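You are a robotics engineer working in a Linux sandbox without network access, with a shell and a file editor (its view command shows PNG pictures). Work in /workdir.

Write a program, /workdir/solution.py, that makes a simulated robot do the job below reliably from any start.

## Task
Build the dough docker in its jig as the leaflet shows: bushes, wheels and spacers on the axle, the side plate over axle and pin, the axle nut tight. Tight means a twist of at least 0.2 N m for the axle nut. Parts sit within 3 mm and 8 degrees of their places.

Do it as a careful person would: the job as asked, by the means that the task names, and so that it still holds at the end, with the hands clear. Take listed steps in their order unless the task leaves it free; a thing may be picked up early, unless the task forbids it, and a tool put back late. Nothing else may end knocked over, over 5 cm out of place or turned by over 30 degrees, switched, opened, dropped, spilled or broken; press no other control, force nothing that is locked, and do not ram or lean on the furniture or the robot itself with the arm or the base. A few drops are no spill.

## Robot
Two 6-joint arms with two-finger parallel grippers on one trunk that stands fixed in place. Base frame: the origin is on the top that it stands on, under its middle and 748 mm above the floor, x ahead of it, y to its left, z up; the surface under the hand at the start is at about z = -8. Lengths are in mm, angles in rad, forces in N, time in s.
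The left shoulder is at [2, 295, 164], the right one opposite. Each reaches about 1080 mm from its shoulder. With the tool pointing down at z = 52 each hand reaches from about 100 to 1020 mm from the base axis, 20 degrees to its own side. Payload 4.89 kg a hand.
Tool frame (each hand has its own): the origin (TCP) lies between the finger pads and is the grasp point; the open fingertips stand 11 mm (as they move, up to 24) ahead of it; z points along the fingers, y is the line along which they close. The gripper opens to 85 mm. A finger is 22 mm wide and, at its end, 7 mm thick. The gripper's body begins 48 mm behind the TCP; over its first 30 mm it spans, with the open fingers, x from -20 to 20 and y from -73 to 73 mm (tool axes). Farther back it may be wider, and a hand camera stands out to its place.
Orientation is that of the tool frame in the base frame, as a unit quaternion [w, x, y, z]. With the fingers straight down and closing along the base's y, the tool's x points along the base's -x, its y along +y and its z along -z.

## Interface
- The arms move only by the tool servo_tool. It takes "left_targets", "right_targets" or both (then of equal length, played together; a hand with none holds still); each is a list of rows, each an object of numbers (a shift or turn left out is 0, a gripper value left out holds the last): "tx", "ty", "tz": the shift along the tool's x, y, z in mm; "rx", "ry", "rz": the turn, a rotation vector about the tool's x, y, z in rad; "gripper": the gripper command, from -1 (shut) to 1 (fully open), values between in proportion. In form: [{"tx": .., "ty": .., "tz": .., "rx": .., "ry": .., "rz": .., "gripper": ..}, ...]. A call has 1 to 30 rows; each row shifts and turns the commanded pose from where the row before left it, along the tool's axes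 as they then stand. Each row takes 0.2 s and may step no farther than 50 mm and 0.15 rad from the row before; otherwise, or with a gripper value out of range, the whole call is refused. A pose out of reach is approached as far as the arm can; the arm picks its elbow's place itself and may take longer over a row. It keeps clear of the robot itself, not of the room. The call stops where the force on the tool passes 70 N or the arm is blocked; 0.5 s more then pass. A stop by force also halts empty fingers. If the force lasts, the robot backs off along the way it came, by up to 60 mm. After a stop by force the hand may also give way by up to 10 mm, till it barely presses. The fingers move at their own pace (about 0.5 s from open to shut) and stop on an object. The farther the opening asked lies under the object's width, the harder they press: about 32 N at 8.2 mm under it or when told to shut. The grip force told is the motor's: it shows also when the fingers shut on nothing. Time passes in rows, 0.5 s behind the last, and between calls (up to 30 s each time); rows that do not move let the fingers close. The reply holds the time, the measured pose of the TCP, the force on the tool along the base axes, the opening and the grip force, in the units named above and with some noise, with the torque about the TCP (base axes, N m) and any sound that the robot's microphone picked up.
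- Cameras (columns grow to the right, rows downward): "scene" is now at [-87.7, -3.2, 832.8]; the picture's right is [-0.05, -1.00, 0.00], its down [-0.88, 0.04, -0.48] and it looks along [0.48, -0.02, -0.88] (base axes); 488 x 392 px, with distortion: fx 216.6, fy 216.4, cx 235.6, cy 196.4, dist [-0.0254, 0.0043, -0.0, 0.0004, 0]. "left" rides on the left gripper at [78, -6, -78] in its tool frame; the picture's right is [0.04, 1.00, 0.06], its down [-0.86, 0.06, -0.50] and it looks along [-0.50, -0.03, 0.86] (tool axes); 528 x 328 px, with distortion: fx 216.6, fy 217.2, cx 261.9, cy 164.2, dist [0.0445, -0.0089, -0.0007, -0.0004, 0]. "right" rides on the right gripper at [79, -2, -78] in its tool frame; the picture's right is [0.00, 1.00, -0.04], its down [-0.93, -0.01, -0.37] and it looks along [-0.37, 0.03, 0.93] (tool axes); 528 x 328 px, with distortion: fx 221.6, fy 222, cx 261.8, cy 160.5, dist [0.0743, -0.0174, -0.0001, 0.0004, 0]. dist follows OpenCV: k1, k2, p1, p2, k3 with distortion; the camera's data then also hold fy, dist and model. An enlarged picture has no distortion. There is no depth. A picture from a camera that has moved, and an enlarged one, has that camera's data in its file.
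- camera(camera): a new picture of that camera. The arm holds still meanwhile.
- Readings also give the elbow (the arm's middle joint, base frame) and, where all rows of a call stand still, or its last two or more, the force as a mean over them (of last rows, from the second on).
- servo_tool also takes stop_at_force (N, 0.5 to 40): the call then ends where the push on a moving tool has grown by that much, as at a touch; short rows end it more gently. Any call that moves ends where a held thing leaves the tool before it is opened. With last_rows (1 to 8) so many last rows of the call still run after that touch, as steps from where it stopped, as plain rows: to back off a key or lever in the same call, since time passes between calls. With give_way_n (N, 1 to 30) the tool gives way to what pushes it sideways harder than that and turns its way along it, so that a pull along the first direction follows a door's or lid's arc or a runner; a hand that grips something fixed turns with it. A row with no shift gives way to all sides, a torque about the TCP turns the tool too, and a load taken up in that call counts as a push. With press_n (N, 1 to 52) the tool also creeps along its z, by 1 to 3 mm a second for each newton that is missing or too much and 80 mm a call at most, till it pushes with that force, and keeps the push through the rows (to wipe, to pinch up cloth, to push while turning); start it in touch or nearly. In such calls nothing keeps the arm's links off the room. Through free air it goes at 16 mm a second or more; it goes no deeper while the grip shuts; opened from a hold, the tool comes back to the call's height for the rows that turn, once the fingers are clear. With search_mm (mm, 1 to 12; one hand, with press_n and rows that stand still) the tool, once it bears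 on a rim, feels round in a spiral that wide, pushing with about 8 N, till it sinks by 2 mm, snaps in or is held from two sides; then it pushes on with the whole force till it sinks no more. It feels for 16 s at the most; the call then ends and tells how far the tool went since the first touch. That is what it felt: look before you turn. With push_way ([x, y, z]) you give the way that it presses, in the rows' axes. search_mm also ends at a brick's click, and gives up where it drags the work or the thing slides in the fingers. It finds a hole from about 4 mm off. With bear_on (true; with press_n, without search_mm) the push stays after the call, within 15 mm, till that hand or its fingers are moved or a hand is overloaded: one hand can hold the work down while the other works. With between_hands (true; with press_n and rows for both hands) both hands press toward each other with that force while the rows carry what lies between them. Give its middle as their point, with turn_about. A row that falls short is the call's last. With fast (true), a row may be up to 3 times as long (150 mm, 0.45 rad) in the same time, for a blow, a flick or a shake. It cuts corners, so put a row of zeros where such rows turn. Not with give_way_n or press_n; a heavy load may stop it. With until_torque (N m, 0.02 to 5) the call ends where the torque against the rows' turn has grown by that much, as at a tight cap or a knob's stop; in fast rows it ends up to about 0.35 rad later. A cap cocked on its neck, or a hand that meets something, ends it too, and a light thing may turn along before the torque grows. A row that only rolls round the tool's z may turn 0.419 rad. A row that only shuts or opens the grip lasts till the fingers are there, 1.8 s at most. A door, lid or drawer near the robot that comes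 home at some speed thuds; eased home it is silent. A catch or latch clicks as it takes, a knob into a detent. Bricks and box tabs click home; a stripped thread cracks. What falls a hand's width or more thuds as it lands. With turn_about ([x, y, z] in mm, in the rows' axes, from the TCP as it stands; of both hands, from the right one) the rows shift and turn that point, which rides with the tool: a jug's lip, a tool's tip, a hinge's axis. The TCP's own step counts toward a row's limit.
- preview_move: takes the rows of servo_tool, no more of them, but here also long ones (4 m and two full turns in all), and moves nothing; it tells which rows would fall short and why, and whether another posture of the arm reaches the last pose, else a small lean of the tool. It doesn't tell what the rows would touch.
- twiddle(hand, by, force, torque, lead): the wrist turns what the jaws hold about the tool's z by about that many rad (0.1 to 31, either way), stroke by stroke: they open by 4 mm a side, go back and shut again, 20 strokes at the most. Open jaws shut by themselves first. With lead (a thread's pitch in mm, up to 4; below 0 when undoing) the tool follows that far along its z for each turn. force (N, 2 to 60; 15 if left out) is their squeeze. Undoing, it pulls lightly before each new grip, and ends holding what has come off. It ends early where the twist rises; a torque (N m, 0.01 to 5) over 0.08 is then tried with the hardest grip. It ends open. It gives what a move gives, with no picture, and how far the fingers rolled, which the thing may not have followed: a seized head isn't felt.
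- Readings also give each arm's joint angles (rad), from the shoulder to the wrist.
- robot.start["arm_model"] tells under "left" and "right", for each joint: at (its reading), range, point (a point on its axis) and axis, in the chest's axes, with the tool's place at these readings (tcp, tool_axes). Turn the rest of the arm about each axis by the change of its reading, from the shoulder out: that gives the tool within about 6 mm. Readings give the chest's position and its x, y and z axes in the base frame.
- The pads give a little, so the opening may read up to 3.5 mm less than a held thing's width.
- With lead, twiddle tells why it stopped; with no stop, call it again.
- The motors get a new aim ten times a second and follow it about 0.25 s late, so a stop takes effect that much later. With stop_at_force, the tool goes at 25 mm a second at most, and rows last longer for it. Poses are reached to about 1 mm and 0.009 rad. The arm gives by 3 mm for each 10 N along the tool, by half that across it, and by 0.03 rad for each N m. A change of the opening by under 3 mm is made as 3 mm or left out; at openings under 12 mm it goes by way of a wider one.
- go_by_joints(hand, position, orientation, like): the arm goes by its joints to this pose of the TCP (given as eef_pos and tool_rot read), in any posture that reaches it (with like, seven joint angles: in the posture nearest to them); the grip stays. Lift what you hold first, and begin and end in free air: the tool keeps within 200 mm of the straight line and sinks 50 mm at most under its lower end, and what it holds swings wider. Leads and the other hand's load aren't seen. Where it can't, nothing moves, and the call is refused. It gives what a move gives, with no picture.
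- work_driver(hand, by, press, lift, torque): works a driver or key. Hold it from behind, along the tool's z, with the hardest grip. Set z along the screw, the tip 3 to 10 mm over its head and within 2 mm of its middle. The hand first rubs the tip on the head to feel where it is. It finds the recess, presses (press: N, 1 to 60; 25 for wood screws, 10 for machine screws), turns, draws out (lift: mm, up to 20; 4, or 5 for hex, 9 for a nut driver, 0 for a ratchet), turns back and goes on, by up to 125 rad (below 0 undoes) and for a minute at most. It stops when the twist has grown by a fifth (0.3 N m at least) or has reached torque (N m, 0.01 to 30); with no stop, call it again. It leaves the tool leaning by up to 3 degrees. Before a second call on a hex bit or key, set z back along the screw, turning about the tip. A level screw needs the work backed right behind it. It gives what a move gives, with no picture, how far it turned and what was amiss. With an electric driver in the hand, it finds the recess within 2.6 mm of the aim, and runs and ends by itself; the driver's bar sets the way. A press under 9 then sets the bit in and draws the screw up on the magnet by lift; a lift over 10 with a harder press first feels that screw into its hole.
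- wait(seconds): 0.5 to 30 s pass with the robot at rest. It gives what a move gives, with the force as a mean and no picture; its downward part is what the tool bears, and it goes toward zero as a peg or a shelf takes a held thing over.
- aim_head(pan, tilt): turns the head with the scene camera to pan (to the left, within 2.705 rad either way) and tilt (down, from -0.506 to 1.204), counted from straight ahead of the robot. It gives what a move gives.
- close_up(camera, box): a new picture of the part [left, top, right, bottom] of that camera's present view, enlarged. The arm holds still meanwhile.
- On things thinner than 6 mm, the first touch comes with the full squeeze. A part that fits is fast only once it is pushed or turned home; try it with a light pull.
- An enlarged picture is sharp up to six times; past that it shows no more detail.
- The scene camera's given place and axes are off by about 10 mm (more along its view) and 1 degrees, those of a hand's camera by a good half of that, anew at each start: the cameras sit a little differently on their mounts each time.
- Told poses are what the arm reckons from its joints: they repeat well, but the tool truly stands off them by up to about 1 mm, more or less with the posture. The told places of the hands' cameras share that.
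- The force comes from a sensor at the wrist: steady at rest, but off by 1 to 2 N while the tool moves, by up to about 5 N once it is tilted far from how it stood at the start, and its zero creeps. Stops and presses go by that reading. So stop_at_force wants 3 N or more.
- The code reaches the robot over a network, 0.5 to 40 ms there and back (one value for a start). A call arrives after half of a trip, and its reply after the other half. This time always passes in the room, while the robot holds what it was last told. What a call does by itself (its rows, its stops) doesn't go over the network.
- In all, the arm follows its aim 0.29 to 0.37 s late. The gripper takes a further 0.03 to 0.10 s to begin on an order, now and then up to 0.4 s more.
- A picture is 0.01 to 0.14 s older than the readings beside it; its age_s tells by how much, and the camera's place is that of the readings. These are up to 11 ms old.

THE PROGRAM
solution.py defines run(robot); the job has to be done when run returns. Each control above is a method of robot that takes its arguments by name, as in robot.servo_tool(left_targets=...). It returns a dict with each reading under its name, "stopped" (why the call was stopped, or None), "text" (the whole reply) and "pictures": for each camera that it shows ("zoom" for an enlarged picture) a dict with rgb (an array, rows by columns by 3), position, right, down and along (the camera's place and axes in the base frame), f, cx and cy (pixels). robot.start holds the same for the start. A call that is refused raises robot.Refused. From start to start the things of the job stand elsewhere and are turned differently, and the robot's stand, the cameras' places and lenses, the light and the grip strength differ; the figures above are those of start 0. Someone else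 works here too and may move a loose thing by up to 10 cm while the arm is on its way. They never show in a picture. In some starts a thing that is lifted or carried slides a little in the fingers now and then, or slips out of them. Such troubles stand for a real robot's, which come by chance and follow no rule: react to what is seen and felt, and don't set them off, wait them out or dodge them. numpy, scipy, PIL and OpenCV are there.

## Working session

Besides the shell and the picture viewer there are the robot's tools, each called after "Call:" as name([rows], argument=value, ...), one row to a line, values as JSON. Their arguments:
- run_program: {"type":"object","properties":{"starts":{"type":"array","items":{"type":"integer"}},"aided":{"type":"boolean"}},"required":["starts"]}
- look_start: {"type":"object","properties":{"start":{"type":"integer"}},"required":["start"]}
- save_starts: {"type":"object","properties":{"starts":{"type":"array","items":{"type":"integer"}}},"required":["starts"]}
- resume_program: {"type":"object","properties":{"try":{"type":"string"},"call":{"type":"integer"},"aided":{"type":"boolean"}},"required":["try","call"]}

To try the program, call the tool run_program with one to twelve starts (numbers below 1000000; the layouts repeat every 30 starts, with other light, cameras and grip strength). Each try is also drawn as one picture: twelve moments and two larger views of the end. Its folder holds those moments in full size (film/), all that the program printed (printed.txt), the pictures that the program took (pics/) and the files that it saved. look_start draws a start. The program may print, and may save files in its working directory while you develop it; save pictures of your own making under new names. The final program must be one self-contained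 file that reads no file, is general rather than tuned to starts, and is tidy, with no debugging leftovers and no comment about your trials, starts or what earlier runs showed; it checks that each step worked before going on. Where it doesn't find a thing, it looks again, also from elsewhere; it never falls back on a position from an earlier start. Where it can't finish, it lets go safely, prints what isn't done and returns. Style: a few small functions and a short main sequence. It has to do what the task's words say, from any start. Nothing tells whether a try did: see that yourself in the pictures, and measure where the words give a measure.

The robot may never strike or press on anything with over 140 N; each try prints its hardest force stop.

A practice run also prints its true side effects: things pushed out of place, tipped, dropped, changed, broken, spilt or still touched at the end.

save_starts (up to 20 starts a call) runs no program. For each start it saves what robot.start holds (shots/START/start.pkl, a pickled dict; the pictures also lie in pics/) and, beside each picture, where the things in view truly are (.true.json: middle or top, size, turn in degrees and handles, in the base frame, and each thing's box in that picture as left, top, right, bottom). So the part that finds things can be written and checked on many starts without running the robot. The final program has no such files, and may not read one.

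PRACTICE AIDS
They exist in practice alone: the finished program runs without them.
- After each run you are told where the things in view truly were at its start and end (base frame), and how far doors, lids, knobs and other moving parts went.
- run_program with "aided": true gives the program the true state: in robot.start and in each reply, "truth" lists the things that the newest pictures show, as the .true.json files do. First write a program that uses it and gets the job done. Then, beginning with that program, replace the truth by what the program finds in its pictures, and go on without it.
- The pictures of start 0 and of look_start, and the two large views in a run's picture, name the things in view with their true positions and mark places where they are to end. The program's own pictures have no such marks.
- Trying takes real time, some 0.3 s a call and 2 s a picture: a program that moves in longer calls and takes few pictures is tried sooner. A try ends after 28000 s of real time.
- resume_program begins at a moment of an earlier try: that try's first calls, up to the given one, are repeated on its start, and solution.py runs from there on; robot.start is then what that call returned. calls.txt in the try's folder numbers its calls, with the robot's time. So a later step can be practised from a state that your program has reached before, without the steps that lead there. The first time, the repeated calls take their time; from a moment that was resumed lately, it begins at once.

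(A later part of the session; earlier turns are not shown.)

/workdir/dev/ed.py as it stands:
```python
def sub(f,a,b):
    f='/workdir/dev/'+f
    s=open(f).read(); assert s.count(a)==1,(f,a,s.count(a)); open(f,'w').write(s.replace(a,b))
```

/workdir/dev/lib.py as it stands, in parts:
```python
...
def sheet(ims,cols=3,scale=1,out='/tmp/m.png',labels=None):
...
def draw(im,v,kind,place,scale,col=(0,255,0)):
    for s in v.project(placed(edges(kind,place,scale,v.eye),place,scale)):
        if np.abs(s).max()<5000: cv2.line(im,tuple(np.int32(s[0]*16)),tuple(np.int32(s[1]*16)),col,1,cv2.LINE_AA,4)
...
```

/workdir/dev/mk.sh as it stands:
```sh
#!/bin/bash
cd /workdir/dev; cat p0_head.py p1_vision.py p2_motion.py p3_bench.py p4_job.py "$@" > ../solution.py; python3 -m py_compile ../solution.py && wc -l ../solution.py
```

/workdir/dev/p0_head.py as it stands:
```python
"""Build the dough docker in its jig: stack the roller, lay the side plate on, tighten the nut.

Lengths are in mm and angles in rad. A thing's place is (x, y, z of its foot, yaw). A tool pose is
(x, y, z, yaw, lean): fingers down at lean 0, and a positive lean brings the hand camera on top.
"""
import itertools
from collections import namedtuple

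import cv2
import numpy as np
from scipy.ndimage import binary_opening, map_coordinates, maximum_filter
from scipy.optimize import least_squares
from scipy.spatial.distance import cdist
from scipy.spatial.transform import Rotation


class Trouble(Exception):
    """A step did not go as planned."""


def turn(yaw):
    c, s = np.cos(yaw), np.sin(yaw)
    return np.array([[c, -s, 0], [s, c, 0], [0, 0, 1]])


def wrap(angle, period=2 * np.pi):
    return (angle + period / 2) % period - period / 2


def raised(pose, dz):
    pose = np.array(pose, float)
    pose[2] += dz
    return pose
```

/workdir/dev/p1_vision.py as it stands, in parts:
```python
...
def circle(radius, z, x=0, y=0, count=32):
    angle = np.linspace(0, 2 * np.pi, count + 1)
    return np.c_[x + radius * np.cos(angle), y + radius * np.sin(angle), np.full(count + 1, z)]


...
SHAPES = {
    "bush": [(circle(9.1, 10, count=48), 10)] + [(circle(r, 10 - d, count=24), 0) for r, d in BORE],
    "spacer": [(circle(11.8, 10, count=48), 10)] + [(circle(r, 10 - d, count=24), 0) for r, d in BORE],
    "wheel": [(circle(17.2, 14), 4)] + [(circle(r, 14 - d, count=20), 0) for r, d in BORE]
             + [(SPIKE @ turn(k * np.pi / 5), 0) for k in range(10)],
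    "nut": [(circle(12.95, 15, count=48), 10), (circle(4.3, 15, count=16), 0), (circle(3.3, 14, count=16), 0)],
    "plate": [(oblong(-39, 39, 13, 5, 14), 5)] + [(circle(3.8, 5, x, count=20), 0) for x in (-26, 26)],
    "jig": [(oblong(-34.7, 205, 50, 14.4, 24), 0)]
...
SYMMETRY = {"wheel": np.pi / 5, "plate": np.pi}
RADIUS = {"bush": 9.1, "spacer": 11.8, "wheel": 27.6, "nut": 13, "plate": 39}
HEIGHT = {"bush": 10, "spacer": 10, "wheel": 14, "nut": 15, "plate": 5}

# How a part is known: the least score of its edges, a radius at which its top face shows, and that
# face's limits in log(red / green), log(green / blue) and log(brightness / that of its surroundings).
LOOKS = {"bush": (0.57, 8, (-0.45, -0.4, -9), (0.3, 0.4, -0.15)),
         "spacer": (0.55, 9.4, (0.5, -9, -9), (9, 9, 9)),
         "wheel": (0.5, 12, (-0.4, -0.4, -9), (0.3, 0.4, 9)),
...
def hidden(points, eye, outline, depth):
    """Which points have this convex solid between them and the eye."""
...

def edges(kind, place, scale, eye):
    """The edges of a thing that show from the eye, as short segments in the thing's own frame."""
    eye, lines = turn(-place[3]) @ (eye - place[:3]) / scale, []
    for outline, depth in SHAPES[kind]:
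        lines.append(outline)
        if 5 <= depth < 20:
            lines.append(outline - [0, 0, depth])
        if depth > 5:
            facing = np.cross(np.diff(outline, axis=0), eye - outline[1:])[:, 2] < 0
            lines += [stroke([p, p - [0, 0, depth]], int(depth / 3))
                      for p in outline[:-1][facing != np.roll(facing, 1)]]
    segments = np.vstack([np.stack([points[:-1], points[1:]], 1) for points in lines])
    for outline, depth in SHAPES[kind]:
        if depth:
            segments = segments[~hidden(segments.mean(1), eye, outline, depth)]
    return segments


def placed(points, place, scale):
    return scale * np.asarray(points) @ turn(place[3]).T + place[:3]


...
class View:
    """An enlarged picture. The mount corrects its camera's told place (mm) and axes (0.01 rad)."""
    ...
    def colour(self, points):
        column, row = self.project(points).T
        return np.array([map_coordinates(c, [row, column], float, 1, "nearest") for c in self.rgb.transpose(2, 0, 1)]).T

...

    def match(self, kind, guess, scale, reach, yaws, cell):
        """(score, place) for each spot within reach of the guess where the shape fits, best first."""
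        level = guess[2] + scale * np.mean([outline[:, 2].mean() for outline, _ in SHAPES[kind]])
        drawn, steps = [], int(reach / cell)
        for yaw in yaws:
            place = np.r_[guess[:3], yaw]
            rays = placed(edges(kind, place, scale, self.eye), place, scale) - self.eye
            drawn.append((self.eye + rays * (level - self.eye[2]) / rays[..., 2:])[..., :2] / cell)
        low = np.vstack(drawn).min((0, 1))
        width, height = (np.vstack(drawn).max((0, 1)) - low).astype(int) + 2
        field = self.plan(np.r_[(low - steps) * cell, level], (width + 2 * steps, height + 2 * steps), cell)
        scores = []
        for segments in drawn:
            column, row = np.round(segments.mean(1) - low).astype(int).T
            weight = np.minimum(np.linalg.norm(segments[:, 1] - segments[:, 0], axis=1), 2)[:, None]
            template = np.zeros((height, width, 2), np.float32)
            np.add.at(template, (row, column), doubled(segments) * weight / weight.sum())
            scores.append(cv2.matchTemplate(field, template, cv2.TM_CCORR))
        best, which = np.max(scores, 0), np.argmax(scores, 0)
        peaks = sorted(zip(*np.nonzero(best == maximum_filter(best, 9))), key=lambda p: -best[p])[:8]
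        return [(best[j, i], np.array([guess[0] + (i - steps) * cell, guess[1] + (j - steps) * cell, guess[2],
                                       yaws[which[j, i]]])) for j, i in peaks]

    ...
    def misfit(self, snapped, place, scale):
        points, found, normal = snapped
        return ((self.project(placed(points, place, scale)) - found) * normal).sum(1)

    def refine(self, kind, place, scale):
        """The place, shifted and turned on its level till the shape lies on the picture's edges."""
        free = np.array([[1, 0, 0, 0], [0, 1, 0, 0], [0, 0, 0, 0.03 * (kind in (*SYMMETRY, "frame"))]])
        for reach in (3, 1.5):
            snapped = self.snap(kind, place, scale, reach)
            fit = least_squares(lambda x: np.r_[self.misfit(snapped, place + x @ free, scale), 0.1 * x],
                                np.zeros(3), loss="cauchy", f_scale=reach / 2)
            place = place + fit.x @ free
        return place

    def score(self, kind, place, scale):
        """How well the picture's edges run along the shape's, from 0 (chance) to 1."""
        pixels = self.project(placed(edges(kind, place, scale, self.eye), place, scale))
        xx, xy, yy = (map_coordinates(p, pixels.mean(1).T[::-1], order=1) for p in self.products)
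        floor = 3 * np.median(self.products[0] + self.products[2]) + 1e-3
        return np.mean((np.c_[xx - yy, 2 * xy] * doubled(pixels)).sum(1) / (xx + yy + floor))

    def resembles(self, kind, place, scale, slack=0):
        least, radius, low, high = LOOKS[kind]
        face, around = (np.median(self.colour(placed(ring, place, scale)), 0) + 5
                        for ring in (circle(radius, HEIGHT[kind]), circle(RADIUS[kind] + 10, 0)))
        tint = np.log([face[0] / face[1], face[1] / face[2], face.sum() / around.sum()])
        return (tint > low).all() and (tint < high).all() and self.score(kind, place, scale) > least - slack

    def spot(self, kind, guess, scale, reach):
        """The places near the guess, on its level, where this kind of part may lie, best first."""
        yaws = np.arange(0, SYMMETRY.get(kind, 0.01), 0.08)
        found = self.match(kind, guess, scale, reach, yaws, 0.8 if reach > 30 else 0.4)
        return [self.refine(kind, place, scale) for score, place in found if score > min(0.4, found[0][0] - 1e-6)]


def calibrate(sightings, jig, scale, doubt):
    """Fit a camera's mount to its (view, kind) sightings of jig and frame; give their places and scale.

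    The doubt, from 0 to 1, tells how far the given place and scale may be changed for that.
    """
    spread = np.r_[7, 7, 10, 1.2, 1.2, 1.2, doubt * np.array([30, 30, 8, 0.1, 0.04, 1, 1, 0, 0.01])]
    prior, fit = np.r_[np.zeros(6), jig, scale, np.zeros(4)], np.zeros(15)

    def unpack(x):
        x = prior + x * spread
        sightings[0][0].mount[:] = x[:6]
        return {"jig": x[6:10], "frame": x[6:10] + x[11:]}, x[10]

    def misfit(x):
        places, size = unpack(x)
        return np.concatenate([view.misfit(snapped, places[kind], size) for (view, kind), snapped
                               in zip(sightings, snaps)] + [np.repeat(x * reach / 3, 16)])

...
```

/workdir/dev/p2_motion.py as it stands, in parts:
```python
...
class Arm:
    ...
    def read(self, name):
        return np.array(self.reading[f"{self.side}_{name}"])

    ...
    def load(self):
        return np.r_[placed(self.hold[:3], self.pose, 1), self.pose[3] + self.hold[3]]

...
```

View /tmp/m.png

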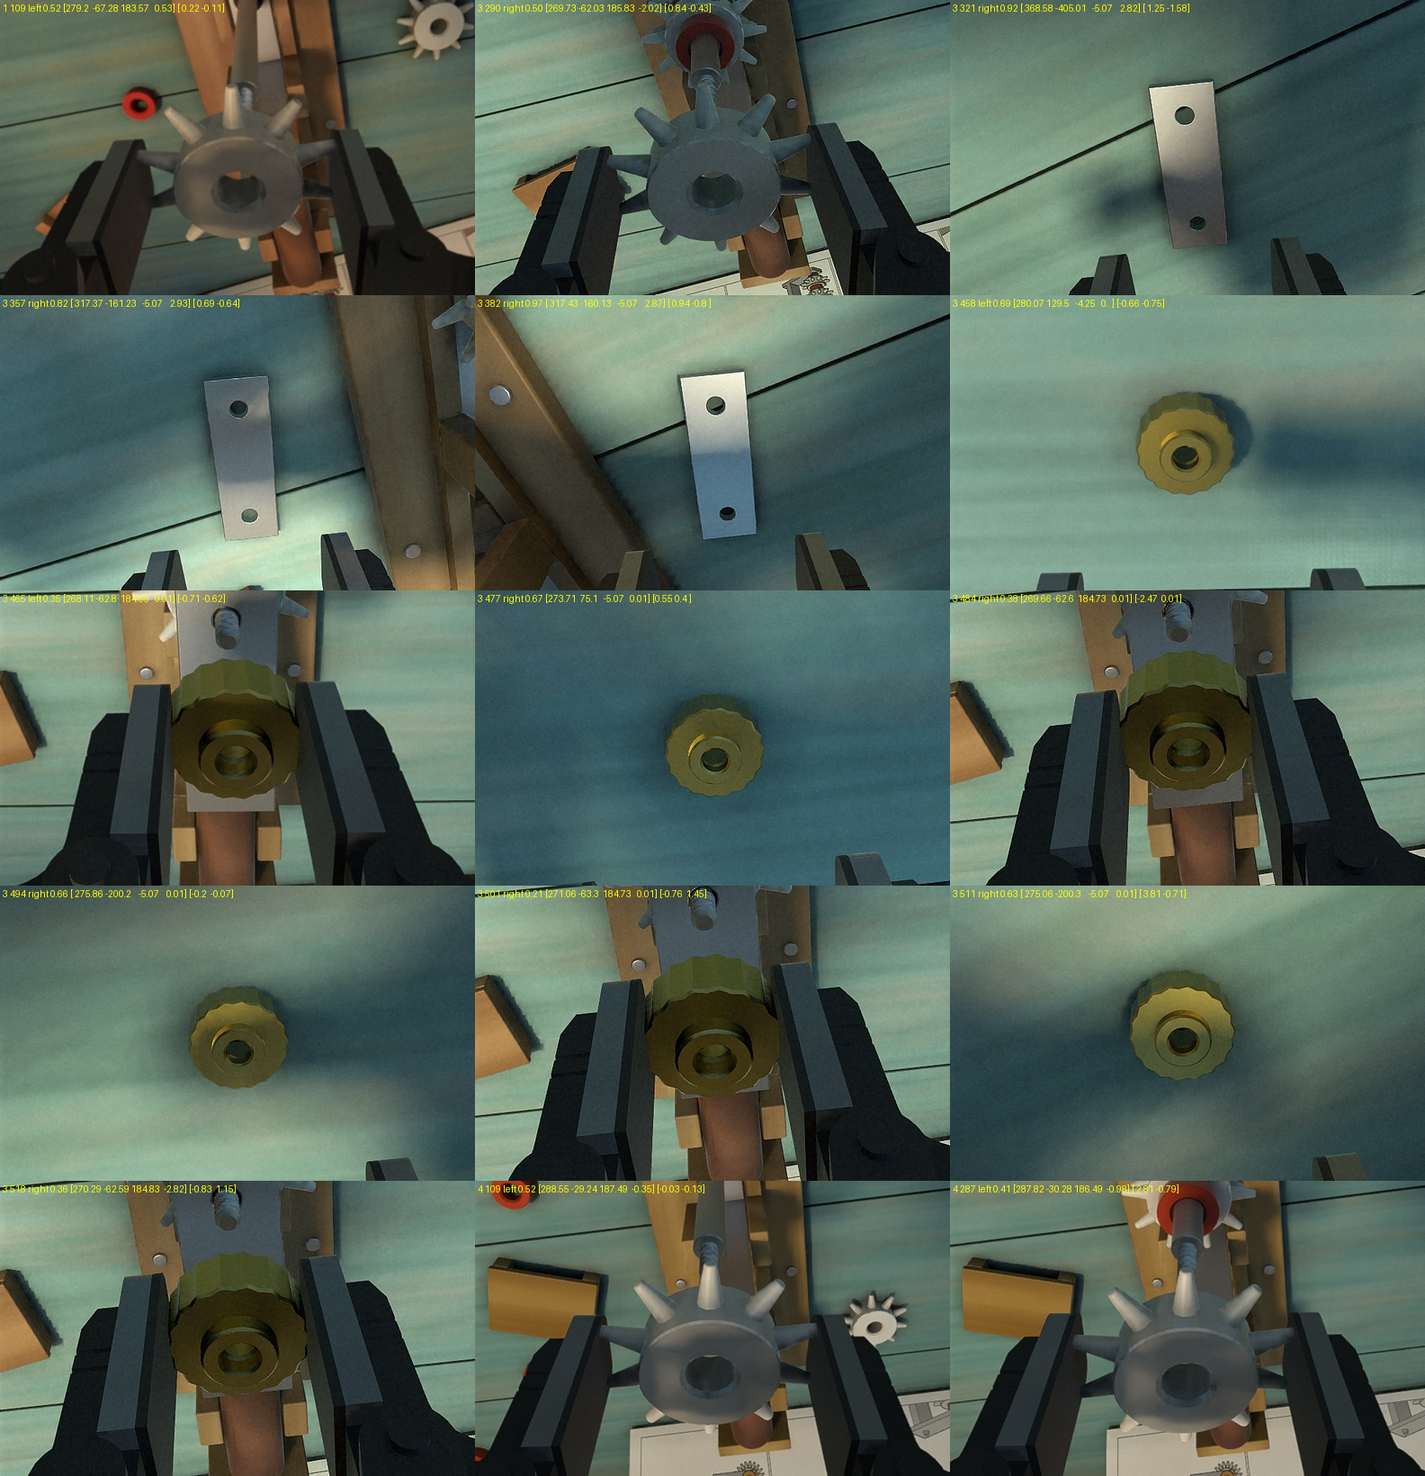

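```bash
cd /workdir; cp -r dev dev_v1 2>/dev/null; rm -f dev_v1/*.pkl; cd dev; python3 - <<'E'
from ed import sub
sub('p0_head.py','''A thing's place is (x, y, z of its foot, yaw). A tool pose is
(x, y, z, yaw, lean)''','''A thing's place is (x, y, z of its foot, yaw, tilt). A tool pose is
(x, y, z, yaw, lean)''')
sub('p0_head.py','''def wrap(''','''def tip(angle):
    c, s = np.cos(angle), np.sin(angle)
    return np.array([[c, 0, s], [0, 1, 0], [-s, 0, c]])


def wrap(''')
V='p1_vision.py'
sub(V,'''    "nut": [(circle(12.95, 15, count=48), 10), (circle(4.3, 15, count=16), 0), (circle(3.3, 14, count=16), 0)],
''','''    "nut": [(circle(12.95, 15, count=48), 10), (circle(6.3, 4.9, count=24), 5)]
           + [(circle(r, z, count=16), 0) for r, z in ((4.3, 15), (3.3, 14), (4.3, -0.2), (3.3, -0.2))],
''')
sub(V,'''HEIGHT = {"bush": 10, "spacer": 10, "wheel": 14, "nut": 15, "plate": 5}
''','''HEIGHT = {"bush": 10, "spacer": 10, "wheel": 14, "nut": 15, "plate": 5}
WAIST = {"bush": 5, "spacer": 5, "wheel": 7, "nut": 10, "plate": 2.5}
# The tilts, in quarter turns, at which a fallen part is looked for.
FALLEN = {"bush": (0.3, 0.65, 1), "spacer": (0.3, 0.65, 1), "wheel": (0.18, 0.4), "nut": (0.42, 1, 1.6, 2),
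          "plate": (0.14, 0.33)}
''')
sub(V,'''def edges(kind, place, scale, eye):
    """The edges of a thing that show from the eye, as short segments in the thing's own frame."""
    eye, lines = turn(-place[3]) @ (eye - place[:3]) / scale, []
''','''def tilting(kind, tilt):
    """The turn and the shift that tilt a shape about its waist and keep its lowest point at its foot."""
    if not tilt:
        return np.eye(3), np.zeros(3)
    corners = np.vstack([outline - [0, 0, dz] for outline, depth in SHAPES[kind]
                         for dz in (0, 14 if kind == "wheel" and depth else depth)])
    return tip(tilt), np.array([-WAIST[kind] * np.sin(tilt), 0, -(corners @ tip(tilt)[2]).min()])


def edges(kind, place, scale, eye):
    """The edges of a thing that show from the eye, as short segments, tilted but not yet placed."""
    axes, shift = tilting(kind, place[4])
    eye, lines = ((eye - place[:3]) @ turn(place[3]) / scale - shift) @ axes, []
''')
sub(V,'''            segments = segments[~hidden(segments.mean(1), eye, outline, depth)]
    return segments
''','''            segments = segments[~hidden(segments.mean(1), eye, outline, depth)]
    return segments @ axes.T + shift
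''')
sub(V,'''    def match(self, kind, guess, scale, reach, yaws, cell):
        """(score, place) for each spot within reach of the guess where the shape fits, best first."""
''','''    def match(self, kind, guess, scale, reach, yaws, cell):
        """(score, place) for each spot within reach of the guess where the shape fits, best first."""
''')
sub(V,'place = np.r_[guess[:3], yaw]','place = np.r_[guess[:3], yaw, guess[4]]')
sub(V,'''        return [(best[j, i], np.array([guess[0] + (i - steps) * cell, guess[1] + (j - steps) * cell, guess[2],
                                       yaws[which[j, i]]])) for j, i in peaks]''',
'''        return [(best[j, i], np.array([guess[0] + (i - steps) * cell, guess[1] + (j - steps) * cell, guess[2],
                                       yaws[which[j, i]], guess[4]])) for j, i in peaks]''')
sub(V,'''        free = np.array([[1, 0, 0, 0], [0, 1, 0, 0], [0, 0, 0, 0.03 * (kind in (*SYMMETRY, "frame"))]])
''','''        tilted = place[4] != 0
        free = np.array([1, 1, 0, 0.03 * (tilted or kind in (*SYMMETRY, "frame")), 0.03 * tilted])
''')
sub(V,'''self.misfit(snapped, place + x @ free, scale), 0.1 * x],
                                np.zeros(3), loss="cauchy", f_scale=reach / 2)
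            place = place + fit.x @ free''','''self.misfit(snapped, place + x * free, scale), 0.1 * x],
                                np.zeros(5), loss="cauchy", f_scale=reach / 2)
            place = place + fit.x * free''')
sub(V,'''        face, around = (np.median(self.colour(placed(ring, place, scale)), 0) + 5
                        for ring in (circle(radius, HEIGHT[kind]), circle(RADIUS[kind] + 10, 0)))''',
'''        axes, shift = tilting(kind, place[4])
        face, around = (np.median(self.colour(placed(ring, place, scale)), 0) + 5
                        for ring in (circle(radius, HEIGHT[kind] - 1) @ axes.T + shift, circle(RADIUS[kind] + 10, 0)))''')
sub(V,'''        """The places near the guess, on its level, where this kind of part may lie, best first."""
        yaws = np.arange(0, SYMMETRY.get(kind, 0.01), 0.08)
''','''        """The places near the guess, at its level and tilt, where this kind of part may lie, best first."""
        around = 2 * np.pi if 0 < guess[4] < np.pi else SYMMETRY.get(kind, 0.01)
        yaws = np.arange(0, around, 0.08 if kind in SYMMETRY else 0.2)
''')
sub(V,'''    spread = np.r_[7, 7, 10, 1.2, 1.2, 1.2, doubt * np.array([30, 30, 8, 0.1, 0.04, 1, 1, 0, 0.01])]
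    prior, fit = np.r_[np.zeros(6), jig, scale, np.zeros(4)], np.zeros(15)
''','''    spread = np.r_[7, 7, 10, 1.2, 1.2, 1.2, doubt * np.array([30, 30, 8, 0.1, 0, 0.04, 1, 1, 0, 0.01, 0])]
    prior, fit = np.r_[np.zeros(6), jig, scale, np.zeros(5)], np.zeros(17)
''')
sub(V,'{"jig": x[6:10], "frame": x[6:10] + x[11:]}, x[10]','{"jig": x[6:11], "frame": x[6:11] + x[12:]}, x[11]')
E
cd ..; cat > /tmp/t.py <<'E'
exec(open('/workdir/dev/lib.py').read())
S=pickle.load(open('dev/s12.pkl','rb'))
U=[s for s in S if s['kind']=='nut' and s['args'][0]==20]
ims=[];lab=[]
for r in (5.8,6.1,6.4,6.7,7):
    SHAPES['nut'][1]=(circle(r,4.9,count=24),5); o=[]
    for s in U:
        if s['start']==3 and s['call']>440:
            v=View(s['pic'],s['mount']); f=v.spot('nut',np.r_[s['guess'],np.pi],s['scale'],20)[0]; o.append(v.score('nut',f,s['scale']))
    print(r,np.mean(o))
SHAPES['nut'][1]=(circle(6.3,4.9,count=24),5)
for s in U:
    v=View(s['pic'],s['mount']); o=[]
    for t in (0,)+FALLEN['nut']:
        f=v.spot('nut',np.r_[s['guess'],t*np.pi/2],s['scale'],20)[0]; o.append((v.score('nut',f,s['scale']),f))
    f=max(o,key=lambda x:x[0])[1]
    print(s['start'],s['call'],np.array([a for a,b in o]),np.array([b[4] for a,b in o]))
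    if s['start']==3 and s['call']<480:
        im=v.rgb.copy(); draw(im,v,'nut',f,s['scale']); ims.append(cv2.resize(im[90:250,180:340],None,fx=2,fy=2))
sheet(ims,4,1)
E
python3 /tmp/t.py
```

```text
5.8 0.6692872464792933
6.1 0.7453650640691212
6.4 0.8152406636176631
6.7 0.794199103161105
7 0.7961590903135873
1 377 [0.79 0.58 0.38 0.38 0.48] [0.   0.66 1.57 2.51 3.14]
1 391 [0.8  0.45 0.34 0.35 0.49] [0.   0.66 1.57 2.51 3.14]
1 406 [0.78 0.51 0.34 0.44 0.48] [0.   0.66 1.57 2.51 3.14]
1 423 [0.83 0.51 0.38 0.45 0.5 ] [0.   0.66 1.57 2.51 3.14]
1 442 [0.82 0.56 0.12 0.39 0.46] [0.   0.66 1.57 2.51 3.14]
3 401 [0.74 0.42 0.25 0.33 0.38] [0.   0.66 1.57 2.51 3.14]
3 420 [0.81 0.55 0.28 0.42 0.4 ] [0.   0.66 1.57 2.51 3.14]
3 458 [0.69 0.53 0.33 0.41 0.82] [0.   0.66 1.57 2.51 3.14]
3 477 [0.67 0.47 0.28 0.39 0.76] [0.   0.66 1.57 2.51 3.14]
3 494 [0.66 0.44 0.31 0.38 0.69] [0.   0.66 1.57 2.51 3.14]
3 511 [0.58 0.52 0.28 0.45 0.82] [0.   0.66 1.57 2.51 3.14]
3 530 [0.63 0.45 0.29 0.49 0.81] [0.   0.66 1.57 2.51 3.14]
3 547 [0.7  0.53 0.3  0.5  0.87] [0.   0.66 1.57 2.51 3.14]
3 567 [0.64 0.47 0.29 0.44 0.82] [0.   0.66 1.57 2.51 3.14]
3 586 [0.71 0.54 0.33 0.5  0.85] [0.   0.66 1.57 2.51 3.14]
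3 603 [0.68 0.49 0.32 0.42 0.78] [0.   0.66 1.57 2.51 3.14]
3 622 [0.64 0.5  0.29 0.42 0.76] [0.   0.66 1.57 2.51 3.14]
3 641 [0.66 0.49 0.16 0.51 0.85] [0.   0.66 1.57 2.51 3.14]
3 660 [0.58 0.42 0.15 0.44 0.8 ] [0.   0.66 1.57 2.51 3.14]
3 677 [0.63 0.51 0.18 0.51 0.86] [0.   0.66 1.57 2.51 3.14]
3 696 [0.65 0.51 0.35 0.44 0.8 ] [0.   0.66 1.57 2.51 3.14]
4 416 [0.77 0.51 0.05 0.37 0.46] [0.   0.66 1.57 2.51 3.14]
5 460 [0.82 0.48 0.35 0.37 0.44] [0.   0.66 1.57 2.51 3.14]
0 460 [0.75 0.64 0.29 0.38 0.49] [0.   0.66 1.57 2.51 3.14]
0 474 [0.79 0.58 0.18 0.42 0.47] [0.   0.66 1.57 2.51 3.14]
```

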